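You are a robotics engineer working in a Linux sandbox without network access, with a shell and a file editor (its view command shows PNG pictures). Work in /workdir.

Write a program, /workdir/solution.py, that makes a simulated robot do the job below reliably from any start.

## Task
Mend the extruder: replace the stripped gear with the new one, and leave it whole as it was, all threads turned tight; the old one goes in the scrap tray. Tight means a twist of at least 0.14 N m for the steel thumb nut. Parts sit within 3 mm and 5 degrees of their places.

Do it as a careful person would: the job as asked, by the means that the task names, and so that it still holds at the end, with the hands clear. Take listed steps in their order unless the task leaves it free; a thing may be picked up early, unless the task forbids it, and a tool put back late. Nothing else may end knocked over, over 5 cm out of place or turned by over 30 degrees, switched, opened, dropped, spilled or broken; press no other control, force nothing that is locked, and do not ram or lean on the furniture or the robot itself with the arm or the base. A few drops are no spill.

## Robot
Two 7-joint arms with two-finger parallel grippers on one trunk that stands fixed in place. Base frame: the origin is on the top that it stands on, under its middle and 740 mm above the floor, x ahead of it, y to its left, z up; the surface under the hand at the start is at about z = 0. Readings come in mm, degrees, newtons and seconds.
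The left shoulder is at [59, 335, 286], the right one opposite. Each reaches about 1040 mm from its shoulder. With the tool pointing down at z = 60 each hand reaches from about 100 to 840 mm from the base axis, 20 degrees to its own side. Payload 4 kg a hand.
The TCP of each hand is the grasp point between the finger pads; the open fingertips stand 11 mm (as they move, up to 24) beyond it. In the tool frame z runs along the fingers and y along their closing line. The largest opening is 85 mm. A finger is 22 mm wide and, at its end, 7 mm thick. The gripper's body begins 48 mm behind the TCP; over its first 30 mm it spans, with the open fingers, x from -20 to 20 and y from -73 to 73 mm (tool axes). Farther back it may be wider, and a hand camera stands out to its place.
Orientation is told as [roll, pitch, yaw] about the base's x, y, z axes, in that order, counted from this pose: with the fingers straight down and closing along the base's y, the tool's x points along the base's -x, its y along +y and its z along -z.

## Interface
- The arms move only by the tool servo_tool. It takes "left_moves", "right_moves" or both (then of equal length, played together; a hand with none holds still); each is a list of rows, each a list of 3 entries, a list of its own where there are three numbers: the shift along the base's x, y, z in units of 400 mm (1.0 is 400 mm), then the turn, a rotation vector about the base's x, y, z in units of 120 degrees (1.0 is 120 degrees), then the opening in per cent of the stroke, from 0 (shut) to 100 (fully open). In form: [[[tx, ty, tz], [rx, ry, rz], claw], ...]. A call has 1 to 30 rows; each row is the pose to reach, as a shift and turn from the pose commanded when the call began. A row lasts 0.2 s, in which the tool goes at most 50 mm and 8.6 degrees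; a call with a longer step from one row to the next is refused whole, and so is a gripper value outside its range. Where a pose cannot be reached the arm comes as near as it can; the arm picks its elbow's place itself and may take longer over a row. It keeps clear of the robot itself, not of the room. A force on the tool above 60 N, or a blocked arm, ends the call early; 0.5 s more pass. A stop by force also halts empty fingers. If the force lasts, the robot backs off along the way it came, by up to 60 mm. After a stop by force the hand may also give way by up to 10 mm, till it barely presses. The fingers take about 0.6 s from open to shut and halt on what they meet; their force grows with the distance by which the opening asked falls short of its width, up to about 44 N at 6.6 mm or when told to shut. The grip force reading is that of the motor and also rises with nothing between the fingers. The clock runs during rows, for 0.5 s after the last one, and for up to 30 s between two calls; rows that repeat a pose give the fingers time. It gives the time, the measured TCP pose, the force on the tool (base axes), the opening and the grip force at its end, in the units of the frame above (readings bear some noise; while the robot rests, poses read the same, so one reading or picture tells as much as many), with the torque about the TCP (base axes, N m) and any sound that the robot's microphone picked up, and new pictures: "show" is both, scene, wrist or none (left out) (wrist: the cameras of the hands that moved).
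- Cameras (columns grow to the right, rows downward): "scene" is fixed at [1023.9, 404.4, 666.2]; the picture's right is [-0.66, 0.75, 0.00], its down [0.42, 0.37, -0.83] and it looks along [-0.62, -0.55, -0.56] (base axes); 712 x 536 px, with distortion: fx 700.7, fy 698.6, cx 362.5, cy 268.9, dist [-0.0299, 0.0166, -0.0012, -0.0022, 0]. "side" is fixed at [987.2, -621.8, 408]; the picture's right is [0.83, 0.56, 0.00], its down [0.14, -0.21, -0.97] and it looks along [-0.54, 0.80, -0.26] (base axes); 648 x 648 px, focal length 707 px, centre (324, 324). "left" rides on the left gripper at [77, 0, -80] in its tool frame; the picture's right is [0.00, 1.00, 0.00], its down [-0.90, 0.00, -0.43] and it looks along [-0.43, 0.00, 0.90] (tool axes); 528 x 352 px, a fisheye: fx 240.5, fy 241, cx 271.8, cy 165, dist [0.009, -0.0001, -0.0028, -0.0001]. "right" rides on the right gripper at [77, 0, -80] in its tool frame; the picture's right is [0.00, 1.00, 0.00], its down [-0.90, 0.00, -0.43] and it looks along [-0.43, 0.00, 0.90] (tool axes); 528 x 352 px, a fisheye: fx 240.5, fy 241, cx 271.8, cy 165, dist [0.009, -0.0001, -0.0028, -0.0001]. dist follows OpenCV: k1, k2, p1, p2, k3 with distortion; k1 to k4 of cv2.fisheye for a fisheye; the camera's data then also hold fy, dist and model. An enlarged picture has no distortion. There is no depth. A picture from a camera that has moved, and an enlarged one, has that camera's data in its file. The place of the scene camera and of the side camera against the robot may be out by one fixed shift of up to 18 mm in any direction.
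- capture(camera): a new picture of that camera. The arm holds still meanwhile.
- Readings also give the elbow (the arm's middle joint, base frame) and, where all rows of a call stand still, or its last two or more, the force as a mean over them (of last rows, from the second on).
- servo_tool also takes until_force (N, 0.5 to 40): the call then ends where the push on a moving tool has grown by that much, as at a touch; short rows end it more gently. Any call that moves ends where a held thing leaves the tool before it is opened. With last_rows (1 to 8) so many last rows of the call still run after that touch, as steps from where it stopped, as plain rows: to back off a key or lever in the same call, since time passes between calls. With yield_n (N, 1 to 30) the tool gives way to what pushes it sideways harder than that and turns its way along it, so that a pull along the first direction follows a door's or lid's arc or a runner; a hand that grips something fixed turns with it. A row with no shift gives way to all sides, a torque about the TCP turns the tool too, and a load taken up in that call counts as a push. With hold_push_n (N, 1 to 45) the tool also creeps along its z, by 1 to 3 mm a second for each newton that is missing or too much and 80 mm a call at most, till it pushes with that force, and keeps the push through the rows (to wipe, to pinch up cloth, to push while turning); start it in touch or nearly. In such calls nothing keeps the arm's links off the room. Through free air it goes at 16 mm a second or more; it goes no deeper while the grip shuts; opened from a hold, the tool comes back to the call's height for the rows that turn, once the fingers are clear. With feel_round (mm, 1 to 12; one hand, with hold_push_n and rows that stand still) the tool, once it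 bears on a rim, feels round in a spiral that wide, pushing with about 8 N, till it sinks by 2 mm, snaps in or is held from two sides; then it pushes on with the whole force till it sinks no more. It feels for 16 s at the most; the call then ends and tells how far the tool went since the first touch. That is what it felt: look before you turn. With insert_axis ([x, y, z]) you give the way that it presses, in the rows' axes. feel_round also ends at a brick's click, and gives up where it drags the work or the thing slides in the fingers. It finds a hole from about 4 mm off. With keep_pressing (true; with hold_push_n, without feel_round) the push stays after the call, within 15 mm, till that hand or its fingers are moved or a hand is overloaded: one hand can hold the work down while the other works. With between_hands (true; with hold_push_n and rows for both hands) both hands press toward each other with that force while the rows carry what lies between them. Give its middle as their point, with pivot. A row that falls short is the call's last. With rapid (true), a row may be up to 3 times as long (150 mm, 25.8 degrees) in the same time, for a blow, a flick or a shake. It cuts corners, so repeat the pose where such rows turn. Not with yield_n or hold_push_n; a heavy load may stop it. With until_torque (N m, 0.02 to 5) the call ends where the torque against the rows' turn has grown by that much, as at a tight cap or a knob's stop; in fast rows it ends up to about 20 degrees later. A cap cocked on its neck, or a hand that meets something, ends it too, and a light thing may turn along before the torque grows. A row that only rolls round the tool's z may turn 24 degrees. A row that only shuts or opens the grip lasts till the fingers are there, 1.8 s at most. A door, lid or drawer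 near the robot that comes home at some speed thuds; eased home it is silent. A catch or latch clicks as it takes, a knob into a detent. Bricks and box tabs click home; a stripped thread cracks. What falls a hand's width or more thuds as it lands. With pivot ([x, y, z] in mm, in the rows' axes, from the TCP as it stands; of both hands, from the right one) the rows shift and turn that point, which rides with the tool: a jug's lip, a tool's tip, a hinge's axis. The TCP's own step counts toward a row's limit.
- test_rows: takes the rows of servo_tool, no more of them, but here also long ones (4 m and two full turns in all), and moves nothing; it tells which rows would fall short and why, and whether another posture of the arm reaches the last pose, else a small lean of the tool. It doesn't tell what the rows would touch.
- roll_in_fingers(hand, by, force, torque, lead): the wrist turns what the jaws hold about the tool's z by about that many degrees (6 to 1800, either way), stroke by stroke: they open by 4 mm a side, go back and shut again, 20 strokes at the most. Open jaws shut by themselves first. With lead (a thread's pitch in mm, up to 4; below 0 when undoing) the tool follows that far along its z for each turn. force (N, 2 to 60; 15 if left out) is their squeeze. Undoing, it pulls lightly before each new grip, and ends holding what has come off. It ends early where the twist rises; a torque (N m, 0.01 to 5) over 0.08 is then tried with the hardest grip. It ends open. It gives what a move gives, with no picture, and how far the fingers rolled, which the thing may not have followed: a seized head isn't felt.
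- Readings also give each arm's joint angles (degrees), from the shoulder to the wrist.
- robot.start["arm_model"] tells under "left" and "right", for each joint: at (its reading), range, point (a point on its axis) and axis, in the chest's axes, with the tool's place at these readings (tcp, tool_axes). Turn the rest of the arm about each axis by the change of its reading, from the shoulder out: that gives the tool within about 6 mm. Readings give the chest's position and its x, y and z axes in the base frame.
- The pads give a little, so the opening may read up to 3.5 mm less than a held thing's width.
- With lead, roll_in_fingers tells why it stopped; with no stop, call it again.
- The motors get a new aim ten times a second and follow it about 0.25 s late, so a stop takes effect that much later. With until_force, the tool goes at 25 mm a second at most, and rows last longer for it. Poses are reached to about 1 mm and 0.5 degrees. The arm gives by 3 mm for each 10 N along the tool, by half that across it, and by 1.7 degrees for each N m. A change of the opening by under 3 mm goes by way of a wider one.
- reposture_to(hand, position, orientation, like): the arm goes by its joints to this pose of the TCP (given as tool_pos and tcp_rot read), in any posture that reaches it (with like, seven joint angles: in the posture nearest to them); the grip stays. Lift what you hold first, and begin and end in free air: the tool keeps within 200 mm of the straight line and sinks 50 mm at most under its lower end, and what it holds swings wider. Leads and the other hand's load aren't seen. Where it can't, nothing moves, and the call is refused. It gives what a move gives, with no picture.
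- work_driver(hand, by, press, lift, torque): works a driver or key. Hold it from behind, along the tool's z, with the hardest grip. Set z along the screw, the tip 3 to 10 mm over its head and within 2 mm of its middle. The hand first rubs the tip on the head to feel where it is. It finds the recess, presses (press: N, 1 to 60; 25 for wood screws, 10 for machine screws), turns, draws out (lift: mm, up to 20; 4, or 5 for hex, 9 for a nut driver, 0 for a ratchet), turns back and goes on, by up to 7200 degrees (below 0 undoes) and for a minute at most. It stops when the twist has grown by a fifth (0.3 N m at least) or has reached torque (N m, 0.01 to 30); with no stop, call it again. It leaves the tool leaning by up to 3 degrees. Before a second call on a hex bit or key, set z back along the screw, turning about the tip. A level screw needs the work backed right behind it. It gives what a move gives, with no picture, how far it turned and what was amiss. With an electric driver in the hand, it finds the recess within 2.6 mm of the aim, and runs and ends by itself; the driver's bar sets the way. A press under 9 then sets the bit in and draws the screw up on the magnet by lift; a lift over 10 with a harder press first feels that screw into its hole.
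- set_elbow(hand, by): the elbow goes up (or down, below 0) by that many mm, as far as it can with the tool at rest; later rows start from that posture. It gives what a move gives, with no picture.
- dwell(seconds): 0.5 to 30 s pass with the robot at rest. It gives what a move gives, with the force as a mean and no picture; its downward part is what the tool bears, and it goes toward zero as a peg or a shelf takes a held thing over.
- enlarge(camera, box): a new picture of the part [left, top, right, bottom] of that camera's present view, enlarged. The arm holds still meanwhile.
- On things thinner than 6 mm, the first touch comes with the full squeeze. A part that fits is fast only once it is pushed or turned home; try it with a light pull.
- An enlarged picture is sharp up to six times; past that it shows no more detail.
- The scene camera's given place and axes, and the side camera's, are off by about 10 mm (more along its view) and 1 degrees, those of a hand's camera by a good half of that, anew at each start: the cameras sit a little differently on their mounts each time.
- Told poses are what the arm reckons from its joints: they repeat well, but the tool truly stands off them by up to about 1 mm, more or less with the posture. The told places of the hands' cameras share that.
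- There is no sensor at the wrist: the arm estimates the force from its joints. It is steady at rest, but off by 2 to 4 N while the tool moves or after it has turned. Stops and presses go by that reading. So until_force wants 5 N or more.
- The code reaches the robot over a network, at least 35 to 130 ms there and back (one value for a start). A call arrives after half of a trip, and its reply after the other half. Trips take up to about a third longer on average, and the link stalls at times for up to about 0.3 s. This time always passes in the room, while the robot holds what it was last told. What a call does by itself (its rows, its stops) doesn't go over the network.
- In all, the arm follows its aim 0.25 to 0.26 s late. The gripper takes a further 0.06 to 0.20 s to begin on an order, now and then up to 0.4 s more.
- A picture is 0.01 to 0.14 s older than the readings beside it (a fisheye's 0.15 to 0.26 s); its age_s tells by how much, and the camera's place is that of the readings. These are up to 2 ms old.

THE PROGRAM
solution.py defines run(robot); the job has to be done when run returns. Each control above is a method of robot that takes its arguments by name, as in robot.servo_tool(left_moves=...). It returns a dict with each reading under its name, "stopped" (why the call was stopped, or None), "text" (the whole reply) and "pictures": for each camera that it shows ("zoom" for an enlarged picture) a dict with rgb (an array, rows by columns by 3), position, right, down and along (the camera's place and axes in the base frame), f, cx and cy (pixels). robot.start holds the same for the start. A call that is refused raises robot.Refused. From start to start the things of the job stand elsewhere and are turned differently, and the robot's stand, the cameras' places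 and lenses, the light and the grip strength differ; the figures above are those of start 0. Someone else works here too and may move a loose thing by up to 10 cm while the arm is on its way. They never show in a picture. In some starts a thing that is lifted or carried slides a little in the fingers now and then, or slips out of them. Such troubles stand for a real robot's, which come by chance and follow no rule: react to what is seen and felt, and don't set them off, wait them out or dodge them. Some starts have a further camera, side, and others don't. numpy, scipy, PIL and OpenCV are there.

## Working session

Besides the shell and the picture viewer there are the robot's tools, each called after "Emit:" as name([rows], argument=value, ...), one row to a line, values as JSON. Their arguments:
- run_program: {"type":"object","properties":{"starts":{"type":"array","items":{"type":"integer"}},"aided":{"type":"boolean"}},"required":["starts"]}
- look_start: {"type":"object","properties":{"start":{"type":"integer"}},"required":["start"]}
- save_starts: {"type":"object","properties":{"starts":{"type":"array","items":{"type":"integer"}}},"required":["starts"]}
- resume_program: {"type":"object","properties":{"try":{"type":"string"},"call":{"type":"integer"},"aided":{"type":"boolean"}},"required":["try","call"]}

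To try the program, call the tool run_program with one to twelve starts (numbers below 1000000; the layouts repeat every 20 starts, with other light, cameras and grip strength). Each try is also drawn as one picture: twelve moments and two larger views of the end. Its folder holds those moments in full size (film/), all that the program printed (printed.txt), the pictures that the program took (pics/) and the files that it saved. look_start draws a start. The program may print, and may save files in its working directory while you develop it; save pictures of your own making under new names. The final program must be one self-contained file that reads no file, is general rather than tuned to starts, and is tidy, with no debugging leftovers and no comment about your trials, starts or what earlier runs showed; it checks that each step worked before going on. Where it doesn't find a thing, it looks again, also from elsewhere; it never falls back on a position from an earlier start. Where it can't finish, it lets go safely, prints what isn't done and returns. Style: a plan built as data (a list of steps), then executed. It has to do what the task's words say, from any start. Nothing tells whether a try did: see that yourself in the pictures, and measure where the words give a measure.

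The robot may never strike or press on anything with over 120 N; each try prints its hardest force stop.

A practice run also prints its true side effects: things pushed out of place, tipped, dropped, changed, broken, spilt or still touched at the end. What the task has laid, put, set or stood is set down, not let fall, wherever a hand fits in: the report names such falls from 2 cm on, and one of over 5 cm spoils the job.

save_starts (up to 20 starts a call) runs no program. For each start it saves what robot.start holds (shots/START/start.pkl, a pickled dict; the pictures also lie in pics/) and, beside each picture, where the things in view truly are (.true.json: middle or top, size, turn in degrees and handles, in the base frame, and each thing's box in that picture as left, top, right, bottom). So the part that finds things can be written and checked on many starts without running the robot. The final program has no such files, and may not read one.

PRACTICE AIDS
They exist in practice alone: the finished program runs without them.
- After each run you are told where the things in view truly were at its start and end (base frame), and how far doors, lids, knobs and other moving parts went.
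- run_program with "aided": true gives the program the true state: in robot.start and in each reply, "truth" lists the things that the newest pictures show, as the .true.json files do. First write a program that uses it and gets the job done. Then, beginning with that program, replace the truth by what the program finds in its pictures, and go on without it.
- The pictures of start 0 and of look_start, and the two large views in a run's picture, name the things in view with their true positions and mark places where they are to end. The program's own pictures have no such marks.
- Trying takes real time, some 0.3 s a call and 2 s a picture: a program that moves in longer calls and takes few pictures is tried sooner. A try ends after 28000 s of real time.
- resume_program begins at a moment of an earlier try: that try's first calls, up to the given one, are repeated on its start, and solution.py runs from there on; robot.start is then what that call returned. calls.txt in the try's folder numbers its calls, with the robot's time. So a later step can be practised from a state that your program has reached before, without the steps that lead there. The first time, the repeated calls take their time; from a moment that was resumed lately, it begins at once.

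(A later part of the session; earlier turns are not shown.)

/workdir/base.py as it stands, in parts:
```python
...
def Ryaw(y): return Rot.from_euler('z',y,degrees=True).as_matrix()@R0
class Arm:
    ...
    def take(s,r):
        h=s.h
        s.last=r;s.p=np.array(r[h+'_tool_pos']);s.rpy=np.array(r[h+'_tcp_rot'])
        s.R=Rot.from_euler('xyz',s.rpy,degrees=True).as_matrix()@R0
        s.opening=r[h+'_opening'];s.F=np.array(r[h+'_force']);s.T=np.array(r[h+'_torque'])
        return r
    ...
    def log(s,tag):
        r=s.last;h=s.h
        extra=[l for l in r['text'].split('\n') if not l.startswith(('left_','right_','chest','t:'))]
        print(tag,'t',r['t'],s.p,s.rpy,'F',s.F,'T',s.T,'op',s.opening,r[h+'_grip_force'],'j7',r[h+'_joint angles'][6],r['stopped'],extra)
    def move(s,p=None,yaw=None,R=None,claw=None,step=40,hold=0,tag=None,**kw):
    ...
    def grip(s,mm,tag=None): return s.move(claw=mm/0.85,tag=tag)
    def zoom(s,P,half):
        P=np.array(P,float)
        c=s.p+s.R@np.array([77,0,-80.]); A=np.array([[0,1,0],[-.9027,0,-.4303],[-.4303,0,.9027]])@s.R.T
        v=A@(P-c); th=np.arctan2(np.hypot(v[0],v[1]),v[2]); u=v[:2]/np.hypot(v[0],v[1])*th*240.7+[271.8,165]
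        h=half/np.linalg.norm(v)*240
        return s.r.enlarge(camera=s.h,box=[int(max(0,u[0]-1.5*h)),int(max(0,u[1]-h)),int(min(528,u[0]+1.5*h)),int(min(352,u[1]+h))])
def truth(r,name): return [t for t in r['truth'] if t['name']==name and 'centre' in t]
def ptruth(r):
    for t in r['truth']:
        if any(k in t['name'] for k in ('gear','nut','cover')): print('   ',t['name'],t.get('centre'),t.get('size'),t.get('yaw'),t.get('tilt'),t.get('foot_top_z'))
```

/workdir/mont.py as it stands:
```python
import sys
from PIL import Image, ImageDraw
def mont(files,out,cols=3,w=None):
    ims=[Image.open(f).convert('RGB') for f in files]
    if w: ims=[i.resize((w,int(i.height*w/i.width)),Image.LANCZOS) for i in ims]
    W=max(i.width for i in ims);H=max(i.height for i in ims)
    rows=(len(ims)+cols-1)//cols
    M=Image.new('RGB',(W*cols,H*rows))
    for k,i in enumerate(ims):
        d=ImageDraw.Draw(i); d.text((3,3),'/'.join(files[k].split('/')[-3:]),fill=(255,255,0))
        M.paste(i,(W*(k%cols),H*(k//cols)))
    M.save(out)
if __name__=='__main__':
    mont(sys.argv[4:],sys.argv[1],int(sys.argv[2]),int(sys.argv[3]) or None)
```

Emit:
run_program(starts=[0], aided=true)

```text
start 0: the program ran to its end; ended at 245 s after 19 calls; force stops 0; side effects: extruder nut0 is still touched; picture: runs/003_start0/film.png
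truly, at the start (base frame, mm): new gear middle [606.0, 15.0, 18.0], turned -72.0 degrees; gear housing middle [540.0, -1.0, 66.0], turned 90.0 degrees; housing cover middle [540.0, 0.0, 81.0], turned 90.0 degrees; steel thumb nut middle [554.0, -39.0, 92.0], turned 90.0 degrees; steel thumb nut middle [526.0, 39.0, 92.0], turned 90.0 degrees; scrap tray top [432.0, 20.0, 13.0], turned 66.0 degrees; extruder leaflet middle [246.0, 30.0, 133.0], turned 86.0 degrees; scrap tray middle [432.0, 20.0, 20.0], turned 66.0 degrees; extruder motor middle [540.0, 0.0, 53.0], turned 90.0 degrees; extruder project board middle [540.0, 0.0, 25.0], turned 90.0 degrees; blue t-shirt middle [323.0, 473.0, 34.0], its own corners (two of the hem, then the upper outer ends) [[324.0, 542.0, 2.0], [323.0, 486.0, 1.0], [230.0, 445.0, 1.0], [405.0, 532.0, 5.0]], the middle of its top edge [318.0, 382.0, 2.0], 21% lying open; yellow patch plug middle [438.0, -378.0, 14.0], turned 90.0 degrees; yellow patch lead middle [305.0, -378.0, 12.0]
truly, at the end (base frame, mm): new gear middle [606.0, 15.0, 18.0], turned -72.0 degrees; gear housing middle [540.0, -1.0, 66.0], turned 91.0 degrees; housing cover middle [540.0, 0.0, 81.0], turned 91.0 degrees; steel thumb nut middle [555.0, -39.0, 103.0], turned -144.0 degrees; steel thumb nut middle [525.0, 38.0, 92.0], turned 91.0 degrees; scrap tray top [432.0, 20.0, 13.0], turned 66.0 degrees; extruder motor middle [540.0, 0.0, 53.0], turned 91.0 degrees; extruder project board middle [540.0, 0.0, 25.0], turned 90.0 degrees; scrap tray middle [432.0, 20.0, 20.0], turned 66.0 degrees; extruder leaflet middle [246.0, 30.0, 133.0], turned 86.0 degrees; yellow patch plug middle [438.0, -378.0, 14.0], turned 90.0 degrees; blue t-shirt middle [323.0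, 473.0, 34.0], its own corners (two of the hem, then the upper outer ends) [[324.0, 542.0, 2.0], [323.0, 486.0, 1.0], [230.0, 445.0, 1.0], [405.0, 532.0, 5.0]], the middle of its top edge [318.0, 382.0, 2.0], 21% lying open; yellow patch lead middle [305.0, -378.0, 12.0]
stopped': None, 't': 87.5, 'fingers rolled': -720.0, 'strokes': 6, 'pictures': {}}
    new gear [606.0, 15.0, 18.0] [34.0, 34.0, 18.0] -72.0 0 [9.0, 28.0]
    gear housing [540.0, -2.0, 66.0] [116.0, 52.0, 22.0] 90.0 0 [55.0, 77.0]
    housing cover [540.0, -1.0, 81.0] [94.0, 42.0, 9.0] 90.0 0 [77.0, 86.0]
    steel thumb nut [554.0, -39.0, 94.0] [22.0, 22.0, 13.0] 90.0 0 [88.0, 101.0]
    steel thumb nut [526.0, 38.0, 92.0] [22.0, 22.0, 13.0] 90.0 0 [86.0, 99.0]
roll t 160.4 [555.1 -39.6 117.3] [ -1.5   0.  -90.2] F [-1.  -3.  -0.9] T [ 0.41 -0.22 -0.2 ] op 32.8 0.0 j7 49.5 None ['fingers rolled: -720.0', 'strokes: 6']
{'stopped': None, 't': 160.4, 'fingers rolled': -720.0, 'strokes': 6, 'pictures': {}}
    new gear [606.0, 15.0, 18.0] [34.0, 34.0, 18.0] -72.0 0 [9.0, 28.0]
    gear housing [540.0, -2.0, 66.0] [116.0, 52.0, 22.0] 90.0 0 [55.0, 77.0]
    housing cover [540.0, -1.0, 81.0] [94.0, 42.0, 9.0] 90.0 0 [77.0, 86.0]
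    steel thumb nut [554.0, -39.0, 96.0] [22.0, 22.0, 13.0] 88.0 0 [89.0, 102.0]
    steel thumb nut [526.0, 38.0, 92.0] [22.0, 22.0, 13.0] 90.0 0 [86.0, 99.0]
roll t 236.3 [555.2 -39.  119. ] [ -1.3  -0.1 -90.3] F [-0.8 -3.   0. ] T [ 0.32  0.04 -0.16] op 32.8 0.0 j7 49.8 None ['fingers rolled: -720.0', 'strokes: 6']
{'stopped': None, 't': 236.3, 'fingers rolled': -720.0, 'strokes': 6, 'pictures': {}}
    new gear [606.0, 15.0, 18.0] [34.0, 34.0, 18.0] -72.0 0 [9.0, 28.0]
    gear housing [540.0, -1.0, 66.0] [116.0, 52.0, 22.0] 91.0 0 [55.0, 77.0]
    housing cover [540.0, 0.0, 81.0] [94.0, 42.0, 9.0] 91.0 0 [77.0, 86.0]
    steel thumb nut [554.0, -39.0, 97.0] [22.0, 22.0, 13.0] 86.0 0 [91.0, 104.0]
    steel thumb nut [525.0, 38.0, 92.0] [22.0, 22.0, 13.0] 91.0 0 [86.0, 99.0]
roll t 245.0 [555.1 -38.6 125. ] [ 0.7  1.1 39.8] F [ 4.3 -3.4 -2.7] T [ 0.29 -0.19 -0.51] op 22.1 43.9 j7 164.1 it has come off its thread and is still held ['fingers rolled: -130.0', 'strokes: 2', 'stopped: it has come off its thread and is still held']
{'stopped': 'it has come off its thread and is still held', 't': 245.0, 'fingers rolled': -130.0, 'strokes': 2, 'pictures': {}}
    new gear [606.0, 15.0, 18.0] [34.0, 34.0, 18.0] -72.0 0 [9.0, 28.0]
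    gear housing [540.0, -1.0, 66.0] [116.0, 52.0, 22.0] 91.0 0 [55.0, 77.0]
    housing cover [540.0, 0.0, 81.0] [94.0, 42.0, 9.0] 91.0 0 [77.0, 86.0]
    steel thumb nut [555.0, -39.0, 103.0] [22.0, 22.0, 13.0] -144.0 2 [96.0, 110.0]
    steel thumb nut [525.0, 38.0, 92.0] [22.0, 22.0, 13.0] 91.0 0 [86.0, 99.0]
```

```bash
cd /workdir; head -9 runs/003_start0/printed.txt; ls runs/003_start0/pics/*.png; python3 mont.py /tmp/m.png 4 0 $(ls runs/003_start0/pics/*.png | tail -n +5); cat runs/003_start0/pics/00[23]*.json
```

```text
over t 2.0 [539.3   0.7 249.2] [-0.2  0.1  0. ] F [-1.   0.3 -0.2] T [ 0.   -0.18  0.13] op 85.1 0.0 j7 123.7 None ["right joints allow a turn about the tool's z of: [330.0, -60.0]"]
over t 3.3 [5.802e+02 4.000e-01 1.595e+02] [ 0.  -0.1  0. ] F [-0.9 -0.7 -0.2] T [ 0.05 -0.05  0.06] op 85.1 0.0 j7 124.7 None ["right joints allow a turn about the tool's z of: [340.0, -60.0]"]
over t 6.1 [540.6 -40.2 159.8] [  0.   -0.1 -90.3] F [-2.1  2.3  0.3] T [-0.41  0.34  0.37] op 85.1 0.2 j7 40.6 None ["right joints allow a turn about the tool's z of: [270.0, -150.0]"]
over t 9.0 [499.6   0.5 160.3] [-1.000e-01  0.000e+00 -1.792e+02] F [-2.7  1.8  0. ] T [-0.09  0.41  0.4 ] op 85.1 0.0 j7 -42.2 None ["right joints allow a turn about the tool's z of: [180.0, -250.0]"]
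over t 12.0 [553.7 -38.8 150. ] [  0.    0.  -89.9] F [-1.5  3.   0.4] T [-0.4   0.36  0.49] op 38.1 0.0 j7 41.9 None ["right joints allow a turn about the tool's z of: [270.0, -150.0]"]
down t 14.1 [553.6 -38.6 111.2] [  0.   0. -90.] F [-1.5 -0.4  0.9] T [ 0.04 -0.18 -0.1 ] op 38.1 0.2 j7 40.7 None ["right joints allow a turn about the tool's z of: [270.0, -150.0]"]
grip t 15.1 [554.  -38.9 112.3] [ -0.1   0.  -90. ] F [-1.2 -0.7  0.8] T [ 0.15 -0.04 -0.12] op 22.1 20.6 j7 40.8 None ["right joints allow a turn about the tool's z of: [270.0, -150.0]"]
roll t 87.5 [554.8 -38.9 114.4] [ -0.9   0.  -89.7] F [-1.4 -1.8 -0.2] T [ 0.19 -0.23 -0.12] op 32.8 0.1 j7 47.9 None ['fingers rolled: -720.0', 'strokes: 6']
{'stopped': None, 't': 87.5, 'fingers rolled': -720.0, 'strokes': 6, 'pictures': {}}
runs/003_start0/pics/000_left.png
runs/003_start0/pics/000_right.png
runs/003_start0/pics/000_scene.png
runs/003_start0/pics/000_side.png
runs/003_start0/pics/001_right.png
runs/003_start0/pics/002_right.png
runs/003_start0/pics/003_zoom.png
runs/003_start0/pics/004_right.png
runs/003_start0/pics/006_zoom.png
runs/003_start0/pics/007_right.png
runs/003_start0/pics/008_zoom.png
runs/003_start0/pics/009_right.png
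runs/003_start0/pics/011_right.png
runs/003_start0/pics/013_zoom.png
runs/003_start0/pics/016_zoom.png
runs/003_start0/pics/019_zoom.png
runs/003_start0/pics/022_zoom.png
runs/003_start0/pics/024_zoom.png
{"position": [503.2, -0.1, 239.6], "right": [0.0014, 1.0, -0.0003], "down": [0.9021, -0.0011, 0.4314], "along": [0.4314, -0.001, -0.9021], "f": 240.5, "cx": 271.8, "cy": 165.0, "fy": 241.0, "dist": [0.009, -0.0001, -0.0028, -0.0001], "model": "fisheye", "age_s": 0.23}{"position": [503.1, -0.1, 239.4], "right": [0.0015, 1.0, -0.0002], "down": [0.9021, -0.0012, 0.4315], "along": [0.4315, -0.0009, -0.9021], "f": 513.2, "cx": 267.5, "cy": 390.0, "age_s": 0.246}
```

View /tmp/m.png

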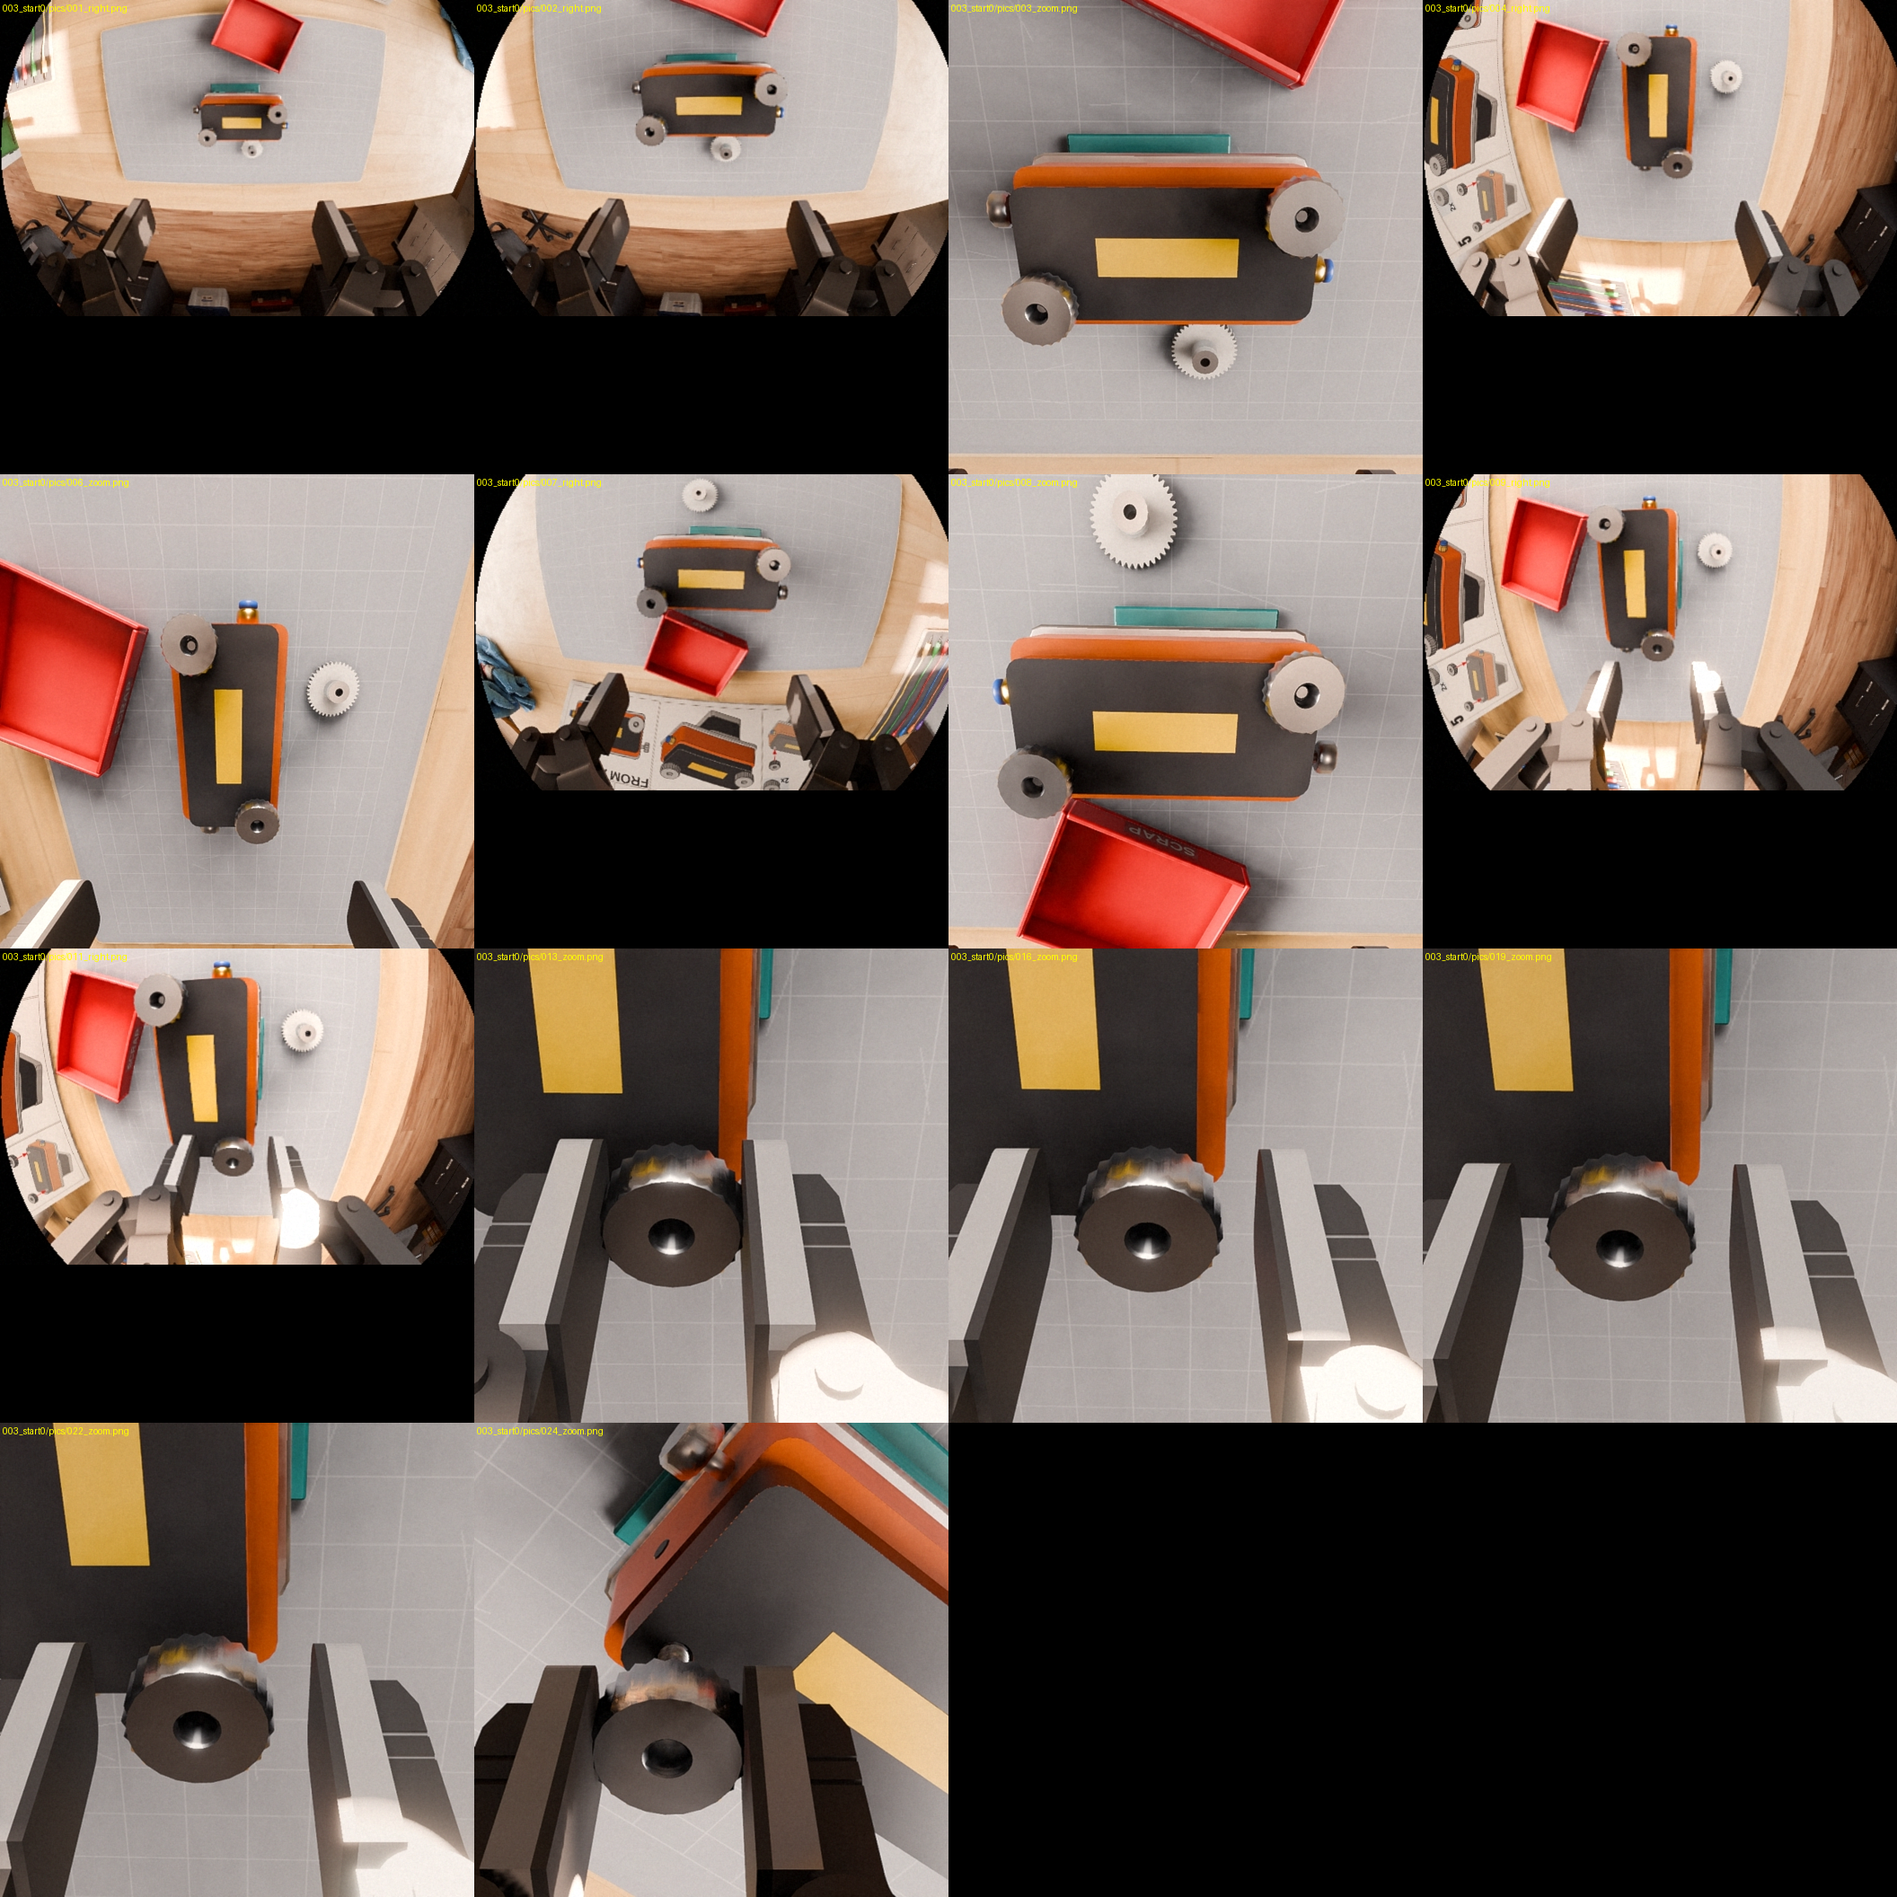

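```bash
cd /workdir; ls -l --time-style=full-iso solution.py runs/003_start0 runs/002_start7; cat runs/003_start0/calls.txt | tail -5
cat base.py > solution.py; cat >> solution.py <<'E'
import time
np.set_printoptions(suppress=True)
def run(robot):
    t0=time.time()
    a=Arm(robot,'right');a.claw=0
    E=np.array([540.,0,0])
    a.move(a.p+[0,0,30],step=10)
    a.move(E+[-60,-110,150],yaw=-90)
    a.move(E+[-60,-110,45])
    a.move(E+[-60,-110,25],step=2,until_force=6,tag='nut down')
    a.grip(35);a.move(E+[-60,-110,150],show='wrist')
    N=E+[-14.5,38.3,0]
    a.move(N+[0,0,150],yaw=-180,claw=40,tag='over')
    a.move(yaw=-270,tag='over')
    a.move(N+[0,0,112],tag='down',step=10)
    print(time.time()-t0)
    def spin(deg,dz,claw,**kw):
        n=int(np.ceil(abs(deg)/23.9))
        rows=[[[0,0,0],[0,0,0],claw]]+[[[0,0,dz*k/n/400],[0,0,deg*k/n/120],claw] for k in range(1,n+1)]
        a.claw=claw
        a.take(robot.servo_tool(right_moves=rows,**kw));a.log('spin')
        a.cp=a.cp+[0,0,dz];a.cR=Rot.from_euler('z',deg,degrees=True).as_matrix()@a.cR
    for k in range(9):
        try: spin(300,0.667,18)
        except robot.Refused as e:
            print(e); spin(300,0,18); a.move(a.cp+[0,0,.667])
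        if k>=6:
            p=a.cp.copy()
            a.move(p+[0,0,4],tag='pull',hold=2,show='wrist');ptruth(a.last)
            if a.F[2]>-5: break
            a.move(p)
        spin(-300,0,36)
    print(time.time()-t0)
    a.move(a.cp+[0,0,30],step=10,tag='up')
    a.move(E+[0,-110,150],yaw=-90)
    a.move(E+[0,-110,45])
    a.move(E+[0,-110,25],step=2,until_force=6,tag='nut down')
    a.grip(35);a.move(E+[0,-110,150],show='wrist')
    a.move(E+[40,0,160],yaw=0);a.zoom(E+[0,0,90],45)
    a.move(E+[0,0,150],yaw=-90,claw=70)
    a.move(E+[0,0,101],step=10,until_force=8,tag='cover')
    a.grip(0,tag='grip');a.move(a.cp+[0,0,15],step=3,tag='lift');a.move(a.cp+[0,0,30],show='both');ptruth(a.last)
    a.move(E+[70,-150,146]);a.move(E+[70,-150,45]);a.move(E+[70,-150,25],step=2,until_force=6,tag='cover down')
    a.grip(60);a.move(E+[70,-150,150],show='wrist')
    a.move(E+[40,0,160],yaw=0);a.zoom(E+[0,0,80],45)
    a.move(E+[0,0,150],yaw=-90,claw=85)
    a.move(E+[0,0,82],step=10,until_force=8,tag='housing')
    a.grip(0,tag='grip');a.move(a.cp+[0,0,45],step=3,tag='lift',until_force=15);a.move(a.cp+[0,0,20],show='both');ptruth(a.last)
    a.move(E+[70,140,146]);a.move(E+[70,140,48]);a.move(E+[70,140,25],step=2,until_force=6,tag='housing down')
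    a.grip(70);a.move(E+[70,140,150],show='wrist')
    a.move(E+[40,0,140],yaw=0);a.zoom(E+[0,0,60],45)
    a.move(E+[0,-40,140],yaw=-90);a.zoom(E+[0,0,60],50);ptruth(a.zoom(E+[0,0,60],20))
    print(time.time()-t0)
E
```

```text
-rw-r--r-- 1 agent agent 3310 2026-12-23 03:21:28.743999456 +0000 solution.py

runs/002_start7:
total 996
-rw-r--r-- 1 agent agent     80 1970-01-01 00:00:00.000000000 +0000 calls.txt
drwxr-xr-x 2 agent agent   4096 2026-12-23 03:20:40.392001627 +0000 film
-rw-r--r-- 1 agent agent 996096 1970-01-01 00:00:00.000000000 +0000 film.png
drwxr-xr-x 2 agent agent   4096 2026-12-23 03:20:32.897518767 +0000 pics
-rw-r--r-- 1 agent agent   2460 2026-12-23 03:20:32.916001963 +0000 printed.txt
-rw-r--r-- 1 agent agent    543 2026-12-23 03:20:27.028910710 +0000 solution.py

runs/003_start0:
total 1392
-rw-r--r-- 1 agent agent     385 1970-01-01 00:00:00.000000000 +0000 calls.txt
drwxr-xr-x 2 agent agent    4096 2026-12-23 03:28:51.723979562 +0000 film
-rw-r--r-- 1 agent agent 1402990 1970-01-01 00:00:00.000000000 +0000 film.png
drwxr-xr-x 2 agent agent    4096 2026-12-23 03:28:23.996309661 +0000 pics
-rw-r--r-- 1 agent agent    3986 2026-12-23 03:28:24.007980807 +0000 printed.txt
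-rw-r--r-- 1 agent agent    3310 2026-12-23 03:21:57.095785029 +0000 solution.py
15 160.5 s enlarge
16 236.3 s roll_in_fingers
17 236.4 s enlarge
18 245.0 s roll_in_fingers
19 245.1 s enlarge
```

Emit:
resume_program(try="003_start0", call=19, aided=true)

```text
start 0: the program ran to its end; ended at 408 s after 62 calls; force stops 0; side effects: none; picture: runs/004_start0/film.png
truly, at the start (base frame, mm): new gear middle [606.0, 15.0, 18.0], turned -72.0 degrees; gear housing middle [540.0, -1.0, 66.0], turned 90.0 degrees; housing cover middle [540.0, 0.0, 81.0], turned 90.0 degrees; steel thumb nut middle [554.0, -39.0, 92.0], turned 90.0 degrees; steel thumb nut middle [526.0, 39.0, 92.0], turned 90.0 degrees; scrap tray top [432.0, 20.0, 13.0], turned 66.0 degrees; extruder leaflet middle [246.0, 30.0, 133.0], turned 86.0 degrees; scrap tray middle [432.0, 20.0, 20.0], turned 66.0 degrees; extruder motor middle [540.0, 0.0, 53.0], turned 90.0 degrees; extruder project board middle [540.0, 0.0, 25.0], turned 90.0 degrees; blue t-shirt middle [323.0, 473.0, 34.0], its own corners (two of the hem, then the upper outer ends) [[324.0, 542.0, 2.0], [323.0, 486.0, 1.0], [230.0, 445.0, 1.0], [405.0, 532.0, 5.0]], the middle of its top edge [318.0, 382.0, 2.0], 21% lying open; yellow patch plug middle [438.0, -378.0, 14.0], turned 90.0 degrees; yellow patch lead middle [305.0, -378.0, 12.0]
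truly, at the end (base frame, mm): new gear middle [606.0, 15.0, 18.0], turned -72.0 degrees; gear housing middle [606.0, 132.0, 20.0], turned 90.0 degrees; housing cover middle [611.0, -151.0, 14.0], turned 90.0 degrees; steel thumb nut middle [481.0, -111.0, 16.0], turned 87.0 degrees; steel thumb nut middle [540.0, -110.0, 16.0], turned -148.0 degrees; stripped gear middle [540.0, 12.0, 66.0], turned 92.0 degrees; scrap tray top [432.0, 20.0, 13.0], turned 66.0 degrees; extruder motor middle [540.0, 0.0, 53.0], turned 90.0 degrees; extruder project board middle [540.0, 0.0, 25.0], turned 90.0 degrees; scrap tray middle [432.0, 20.0, 20.0], turned 66.0 degrees; extruder leaflet middle [246.0, 30.0, 133.0], turned 86.0 degrees; yellow patch plug middle [438.0, -378.0, 14.0], turned 90.0 degrees; blue t-shirt middle [323.0, 473.0, 34.0], its own corners (two of the hem, then the upper outer ends) [[324.0, 542.0, 2.0], [323.0, 486.0, 1.0], [230.0, 445.0, 1.0], [405.0, 532.0, 5.0]], the middle of its top edge [318.0, 382.0, 2.0], 21% lying open; yellow patch lead middle [305.0, -378.0, 12.0]
1 -90.2] F [0.5 0.3 0.8] T [-0.12 -0.08  0.07] op 41.9 43.9 j7 40.9 stopped in row 9 (right hand): the force on the tool changed by as much as was asked; the commanded pose now lies on the row's line, as far along as the tool got ["right joints allow a turn about the tool's z of: [280.0, -140.0]", "stopped in row 9 (right hand): the force on the tool changed by as much as was asked; the commanded pose now lies on the row's line, as far along as the tool got"]
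housing t 387.1 [539.8   0.   82.3] [ -0.1  -0.1 -90.1] F [0.4 0.7 0.1] T [-0.3   0.08 -0.12] op 72.8 0.1 j7 27.8 None ["right joints allow a turn about the tool's z of: [260.0, -160.0]"]
grip t 388.8 [539.4   0.5  82.3] [ -0.1  -0.1 -90.1] F [ 0.6  0.6 -0.1] T [-0.25  0.12 -0.07] op 52.0 43.7 j7 27.7 None ["right joints allow a turn about the tool's z of: [260.0, -160.0]"]
lift t 392.3 [539.5  -0.1 127.2] [ -0.1  -0.1 -90.1] F [-1.4  0.2 -3.2] T [ 0.07 -0.06 -0.06] op 52.0 43.6 j7 29.1 None ["right joints allow a turn about the tool's z of: [260.0, -160.0]"]
    new gear [606.0, 15.0, 18.0] [34.0, 34.0, 18.0] -72.0 0 [9.0, 28.0]
    gear housing [539.0, -1.0, 131.0] [116.0, 52.0, 22.0] 90.0 0 [120.0, 142.0]
    housing cover [611.0, -151.0, 14.0] [94.0, 42.0, 9.0] 90.0 0 [9.0, 18.0]
    steel thumb nut [481.0, -111.0, 16.0] [22.0, 22.0, 13.0] 87.0 0 [9.0, 22.0]
    steel thumb nut [540.0, -110.0, 16.0] [22.0, 22.0, 13.0] -148.0 0 [9.0, 22.0]
    stripped gear [540.0, 12.0, 66.0] [34.0, 34.0, 18.0] 92.0 0 [57.0, 76.0]
housing down t 398.9 [605.9 134.   36.9] [  0.1   0.  -90.1] F [-1.4  0.9  1.6] T [-0.3  -0.02 -0.05] op 52.0 43.8 j7 40.6 stopped in row 9 (right hand): the force on the tool changed by as much as was asked; the commanded pose now lies on the row's line, as far along as the tool got ["right joints allow a turn about the tool's z of: [220.0, -130.0]", "stopped in row 9 (right hand): the force on the tool changed by as much as was asked; the commanded pose now lies on the row's line, as far along as the tool got"]
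    new gear [606.0, 15.0, 18.0] [34.0, 34.0, 18.0] -72.0 0 [9.0, 28.0]
    gear housing [606.0, 132.0, 20.0] [116.0, 52.0, 22.0] 90.0 0 [9.0, 31.0]
    housing cover [611.0, -151.0, 14.0] [94.0, 42.0, 9.0] 90.0 0 [9.0, 18.0]
    steel thumb nut [481.0, -111.0, 16.0] [22.0, 22.0, 13.0] 87.0 0 [9.0, 22.0]
    steel thumb nut [540.0, -110.0, 16.0] [22.0, 22.0, 13.0] -148.0 0 [9.0, 22.0]
    stripped gear [540.0, 12.0, 66.0] [34.0, 34.0, 18.0] 92.0 0 [57.0, 76.0]
314.3945186138153
```

```bash
cd /workdir; sed 's/\["right joints.*//; s/stopped in row \([0-9]*\).*/STOP \1/' runs/004_start0/printed.txt | grep -v "^    \(new gear\|gear housing\|housing cover\)" | head -40; python3 mont.py /tmp/m.png 3 0 $(ls runs/004_start0/pics/*zoom.png | tail -n 5)
```

```text
nut down t 253.2 [ 480.  -110.8   37.5] [  0.    0.1 -89.6] F [-0.1  0.1  1.2] T [-0.09  0.07  0.06] op 22.1 44.1 j7 47.8 STOP 6
over t 258.2 [525.2  38.9 149.9] [  0.2   0.1 179.7] F [-1.7 -0.5  0.1] T [-0.05  0.    0.13] op 34.4 0.0 j7 -36.9 None 
over t 261.4 [526.1  38.9 149.8] [ 0.1  0.1 89.8] F [ 0.5 -1.8  0.5] T [ 0.21  0.04 -0.02] op 34.4 0.1 j7 -116.1 None 
down t 262.7 [525.   38.4 112.1] [ 0.1  0.1 89.8] F [-0.4 -1.6  0.7] T [0.24 0.09 0.03] op 34.4 0.2 j7 -115.1 None 
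24.54996395111084
spin t 268.3 [526.1  38.5 112.7] [ 0.1  0.  29.7] F [ 2.6 -2.6  1. ] T [ 0.06 -0.44 -0.3 ] op 22.1 34.2 j7 135.8 None 
spin t 273.5 [525.7  39.2 112.9] [ 0.  -0.1 89.5] F [ 1.  -1.3 -0.4] T [0.15 0.01 0.03] op 30.7 0.0 j7 -96.7 None 
spin t 279.0 [526.1  39.  113.1] [-0.1 -0.2 29.8] F [ 4.1 -3.9 -0.3] T [ 0.34  0.04 -0.45] op 22.1 34.1 j7 138.4 None 
spin t 284.2 [525.7  39.3 113.7] [-0.2 -0.1 89.5] F [ 0.1 -1.7  0.9] T [0.24 0.02 0.1 ] op 30.7 0.0 j7 -94.8 None 
spin t 289.6 [526.4  39.  114.4] [ 0.  -0.2 29.7] F [ 1.  -3.  -0.1] T [ 0.34 -0.48 -0.5 ] op 22.1 33.9 j7 136.3 None 
spin t 294.9 [525.6  39.7 114.5] [ 0.1  0.1 89.7] F [-0.1 -1.3  0.4] T [ 0.12 -0.05 -0.03] op 30.7 0.0 j7 -94.8 None 
spin t 301.0 [526.   38.7 114.4] [ 0.1 -0.3 29.6] F [ 3.3 -2.3 -0.7] T [ 0.37 -0.31 -0.33] op 22.1 33.7 j7 136.0 None 
spin t 306.4 [524.8  39.8 116.2] [ 0.   0.1 89.9] F [ 0.7 -1.1  0.8] T [-0.01  0.03  0.07] op 30.4 0.0 j7 -94.8 None 
spin t 312.6 [525.5  38.8 116.8] [ 0.1 -0.1 29.7] F [ 1.9 -3.8  2.4] T [ 0.48 -0.39 -0.48] op 22.1 33.9 j7 136.9 None 
spin t 317.9 [525.5  39.4 115.4] [-0.1 -0.2 89.7] F [ 0.  -1.3  0.6] T [0.2  0.1  0.04] op 30.7 0.1 j7 -97.2 None 
spin t 323.2 [526.4  39.  115.9] [ 0.1 -0.1 29.9] F [ 3.1 -2.7 -1.2] T [ 0.17 -0.24 -0.49] op 22.1 34.1 j7 137.3 None 
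spin t 328.6 [525.2  39.3 116.3] [ 0.  -0.1 89.4] F [ 0.8 -1.3  0.5] T [ 0.24  0.13 -0.05] op 30.4 0.1 j7 -97.4 None 
spin t 334.1 [526.   38.7 116.8] [ 0.2 -0.2 29.9] F [ 2.  -1.9 -1.4] T [ 0.35 -0.51 -0.48] op 22.1 34.3 j7 137.1 None 
pull t 335.2 [526.2  38.4 118.9] [ 0.4 -0.1 29.7] F [ 2.7 -2.9 -7.5] T [ 0.56 -0.28 -0.56] op 22.1 34.7 j7 137.2 None 
    steel thumb nut [481.0, -111.0, 16.0] [22.0, 22.0, 13.0] 87.0 0 [9.0, 22.0]
    steel thumb nut [526.0, 39.0, 99.0] [22.0, 22.0, 13.0] 32.0 0 [93.0, 106.0]
spin t 341.5 [525.7  39.7 117.5] [ 0.  -0.1 89.9] F [-0.1 -0.4  1.7] T [ 0.11 -0.05  0.02] op 30.7 0.1 j7 -97.4 None 
spin t 346.9 [526.   38.8 117.4] [-0.1 -0.2 29.8] F [ 3.7 -2.2 -1.9] T [ 0.28 -0.12 -0.44] op 22.1 34.0 j7 136.9 None 
pull t 348.1 [526.1  39.1 121.3] [-0.1 -0.2 29.6] F [ 3.8 -2.9 -2.9] T [ 0.36 -0.33 -0.46] op 22.1 34.5 j7 137.0 None 
    steel thumb nut [481.0, -111.0, 16.0] [22.0, 22.0, 13.0] 87.0 0 [9.0, 22.0]
    steel thumb nut [526.0, 39.0, 102.0] [22.0, 22.0, 13.0] -28.0 1 [95.0, 109.0]
228.1026623249054
up t 349.3 [525.1  39.4 151.7] [-0.1 -0.2 29.7] F [ 3.9 -3.5 -2.1] T [ 0.53 -0.17 -0.46] op 22.1 34.2 j7 138.2 None 
nut down t 356.2 [ 539.8 -109.2   34.8] [  0.1   0.  -90. ] F [-0.2 -1.   1.3] T [0.13 0.04 0.12] op 22.1 33.9 j7 30.1 STOP 8
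cover t 366.7 [540.   -0.1 100.4] [  0.   -0.1 -90.2] F [-1.1  1.5  1.8] T [-0.31 -0.21  0.14] op 59.5 0.0 j7 28.1 None 
grip t 368.3 [540.    0.  100.7] [  0.1  -0.1 -90.2] F [-1.1  1.5  1.9] T [-0.35 -0.24  0.11] op 41.9 44.0 j7 28.1 None 
lift t 369.9 [540.3   0.3 116.1] [  0.1  -0.1 -90.2] F [-1.3  1.2  0.5] T [-0.22 -0.08  0.08] op 41.9 43.9 j7 28.8 None 
    steel thumb nut [481.0, -111.0, 16.0] [22.0, 22.0, 13.0] 87.0 0 [9.0, 22.0]
    steel thumb nut [540.0, -110.0, 16.0] [22.0, 22.0, 13.0] -148.0 0 [9.0, 22.0]
    stripped gear [540.0, 12.0, 66.0] [34.0, 34.0, 18.0] 92.0 0 [57.0, 76.0]
cover down t 375.8 [ 610.8 -150.5   32.6] [  0.   -0.1 -90.2] F [0.5 0.3 0.8] T [-0.12 -0.08  0.07] op 41.9 43.9 j7 40.9 STOP 9
housing t 387.1 [539.8   0.   82.3] [ -0.1  -0.1 -90.1] F [0.4 0.7 0.1] T [-0.3   0.08 -0.12] op 72.8 0.1 j7 27.8 None 
grip t 388.8 [539.4   0.5  82.3] [ -0.1  -0.1 -90.1] F [ 0.6  0.6 -0.1] T [-0.25  0.12 -0.07] op 52.0 43.7 j7 27.7 None 
lift t 392.3 [539.5  -0.1 127.2] [ -0.1  -0.1 -90.1] F [-1.4  0.2 -3.2] T [ 0.07 -0.06 -0.06] op 52.0 43.6 j7 29.1 None 
    steel thumb nut [481.0, -111.0, 16.0] [22.0, 22.0, 13.0] 87.0 0 [9.0, 22.0]
```

View /tmp/m.png

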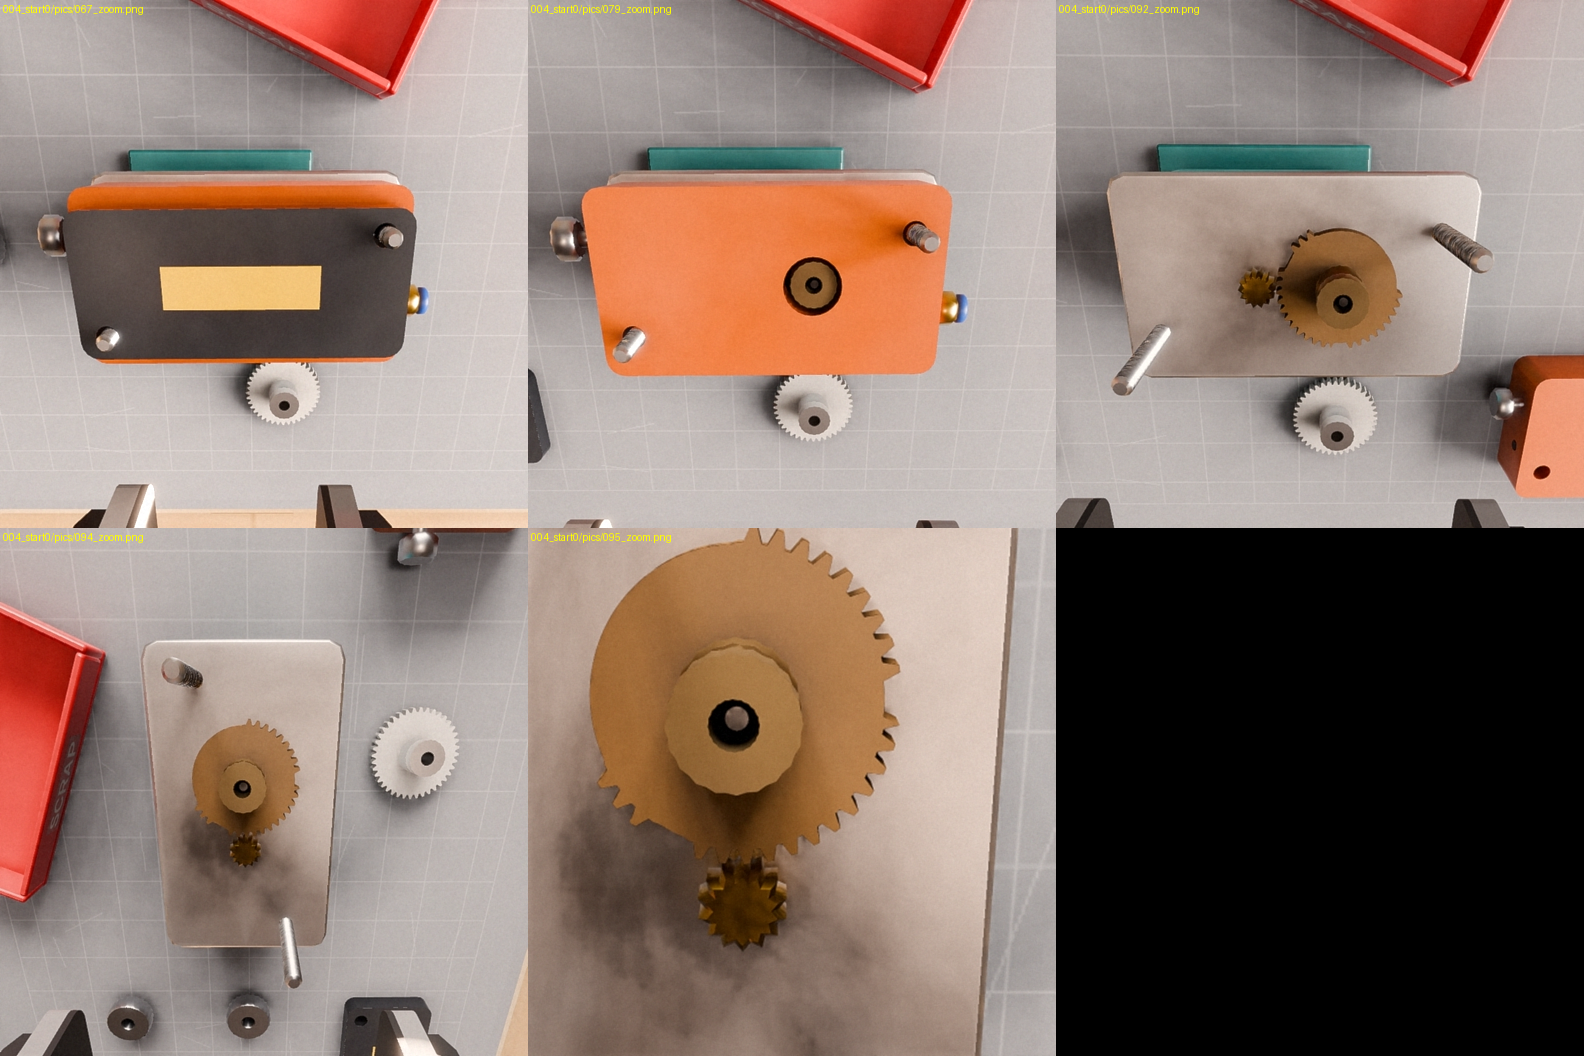

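```bash
cd /workdir; python3 - <<'E'
s=open('base.py').read()
s=s.replace("if not l.startswith(('left_','right_','chest','t:'))]","if not l.startswith(('left','right','chest','t:','stopped'))]").replace("r['stopped'],extra)","(r['stopped'] or '')[:75],extra or '')")
s=s.replace("u[0]-1.5*h","u[0]-h").replace("u[0]+1.5*h","u[0]+h")
s+='''
import time,pickle
np.set_printoptions(suppress=True)
'''
open('base.py','w').write(s)
E
cat base.py > solution.py; cat >> solution.py <<'E'
def run(robot):
    t0=time.time();D=[]
    a=Arm(robot,'right');b=Arm(robot,'left')
    E=np.array(truth(robot.start,'extruder motor')[0]['centre']);E[2]=0
    def keep(tag,r):
        D.append(dict(tag=tag,pic=list(r['pictures'].values())[0],p=r['right_tool_pos'],rpy=r['right_tcp_rot'],op=r['right_opening'],q=r['right_joint angles'],truth=r['truth'],t=r['t']))
    b.move([330,430,380])
    a.move(E+[70,0,270],yaw=0,hold=1);keep('over',robot.capture(camera='right'))
    keep('overz',a.zoom(E+[0,-100,9],170))
    for i,(yaw,d,z,claw) in enumerate([(0,45,165,100),(0,0,135,40),(-90,10,150,40),(-179,45,165,20),(-179,0,135,20),(-260,10,150,60)]):
        P=E+Ryaw(yaw)@[-d,0,0]+[0,0,z]
        a.move(P,yaw=yaw,hold=2,claw=claw);keep('cal%d'%i,a.zoom(E+[0,0,86],55))
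    a.move(E+[0,0,180],yaw=-170,claw=50)
    G=np.array(truth(robot.capture(camera='scene'),'new gear')[0]['centre'])
    a.move([G[0],G[1]-60,140],yaw=-90,hold=2);keep('gearw',robot.capture(camera='right'))
    G=np.array(truth(robot.capture(camera='scene'),'new gear')[0]['centre'])
    keep('gear',a.zoom(G,35))
    keep('fing',a.zoom(a.p+[0,0,-5],35))
    pickle.dump(D,open('data.pkl','wb'))
    print(time.strftime('%X'),time.time()-t0)
E
```

```text
(no output)
```

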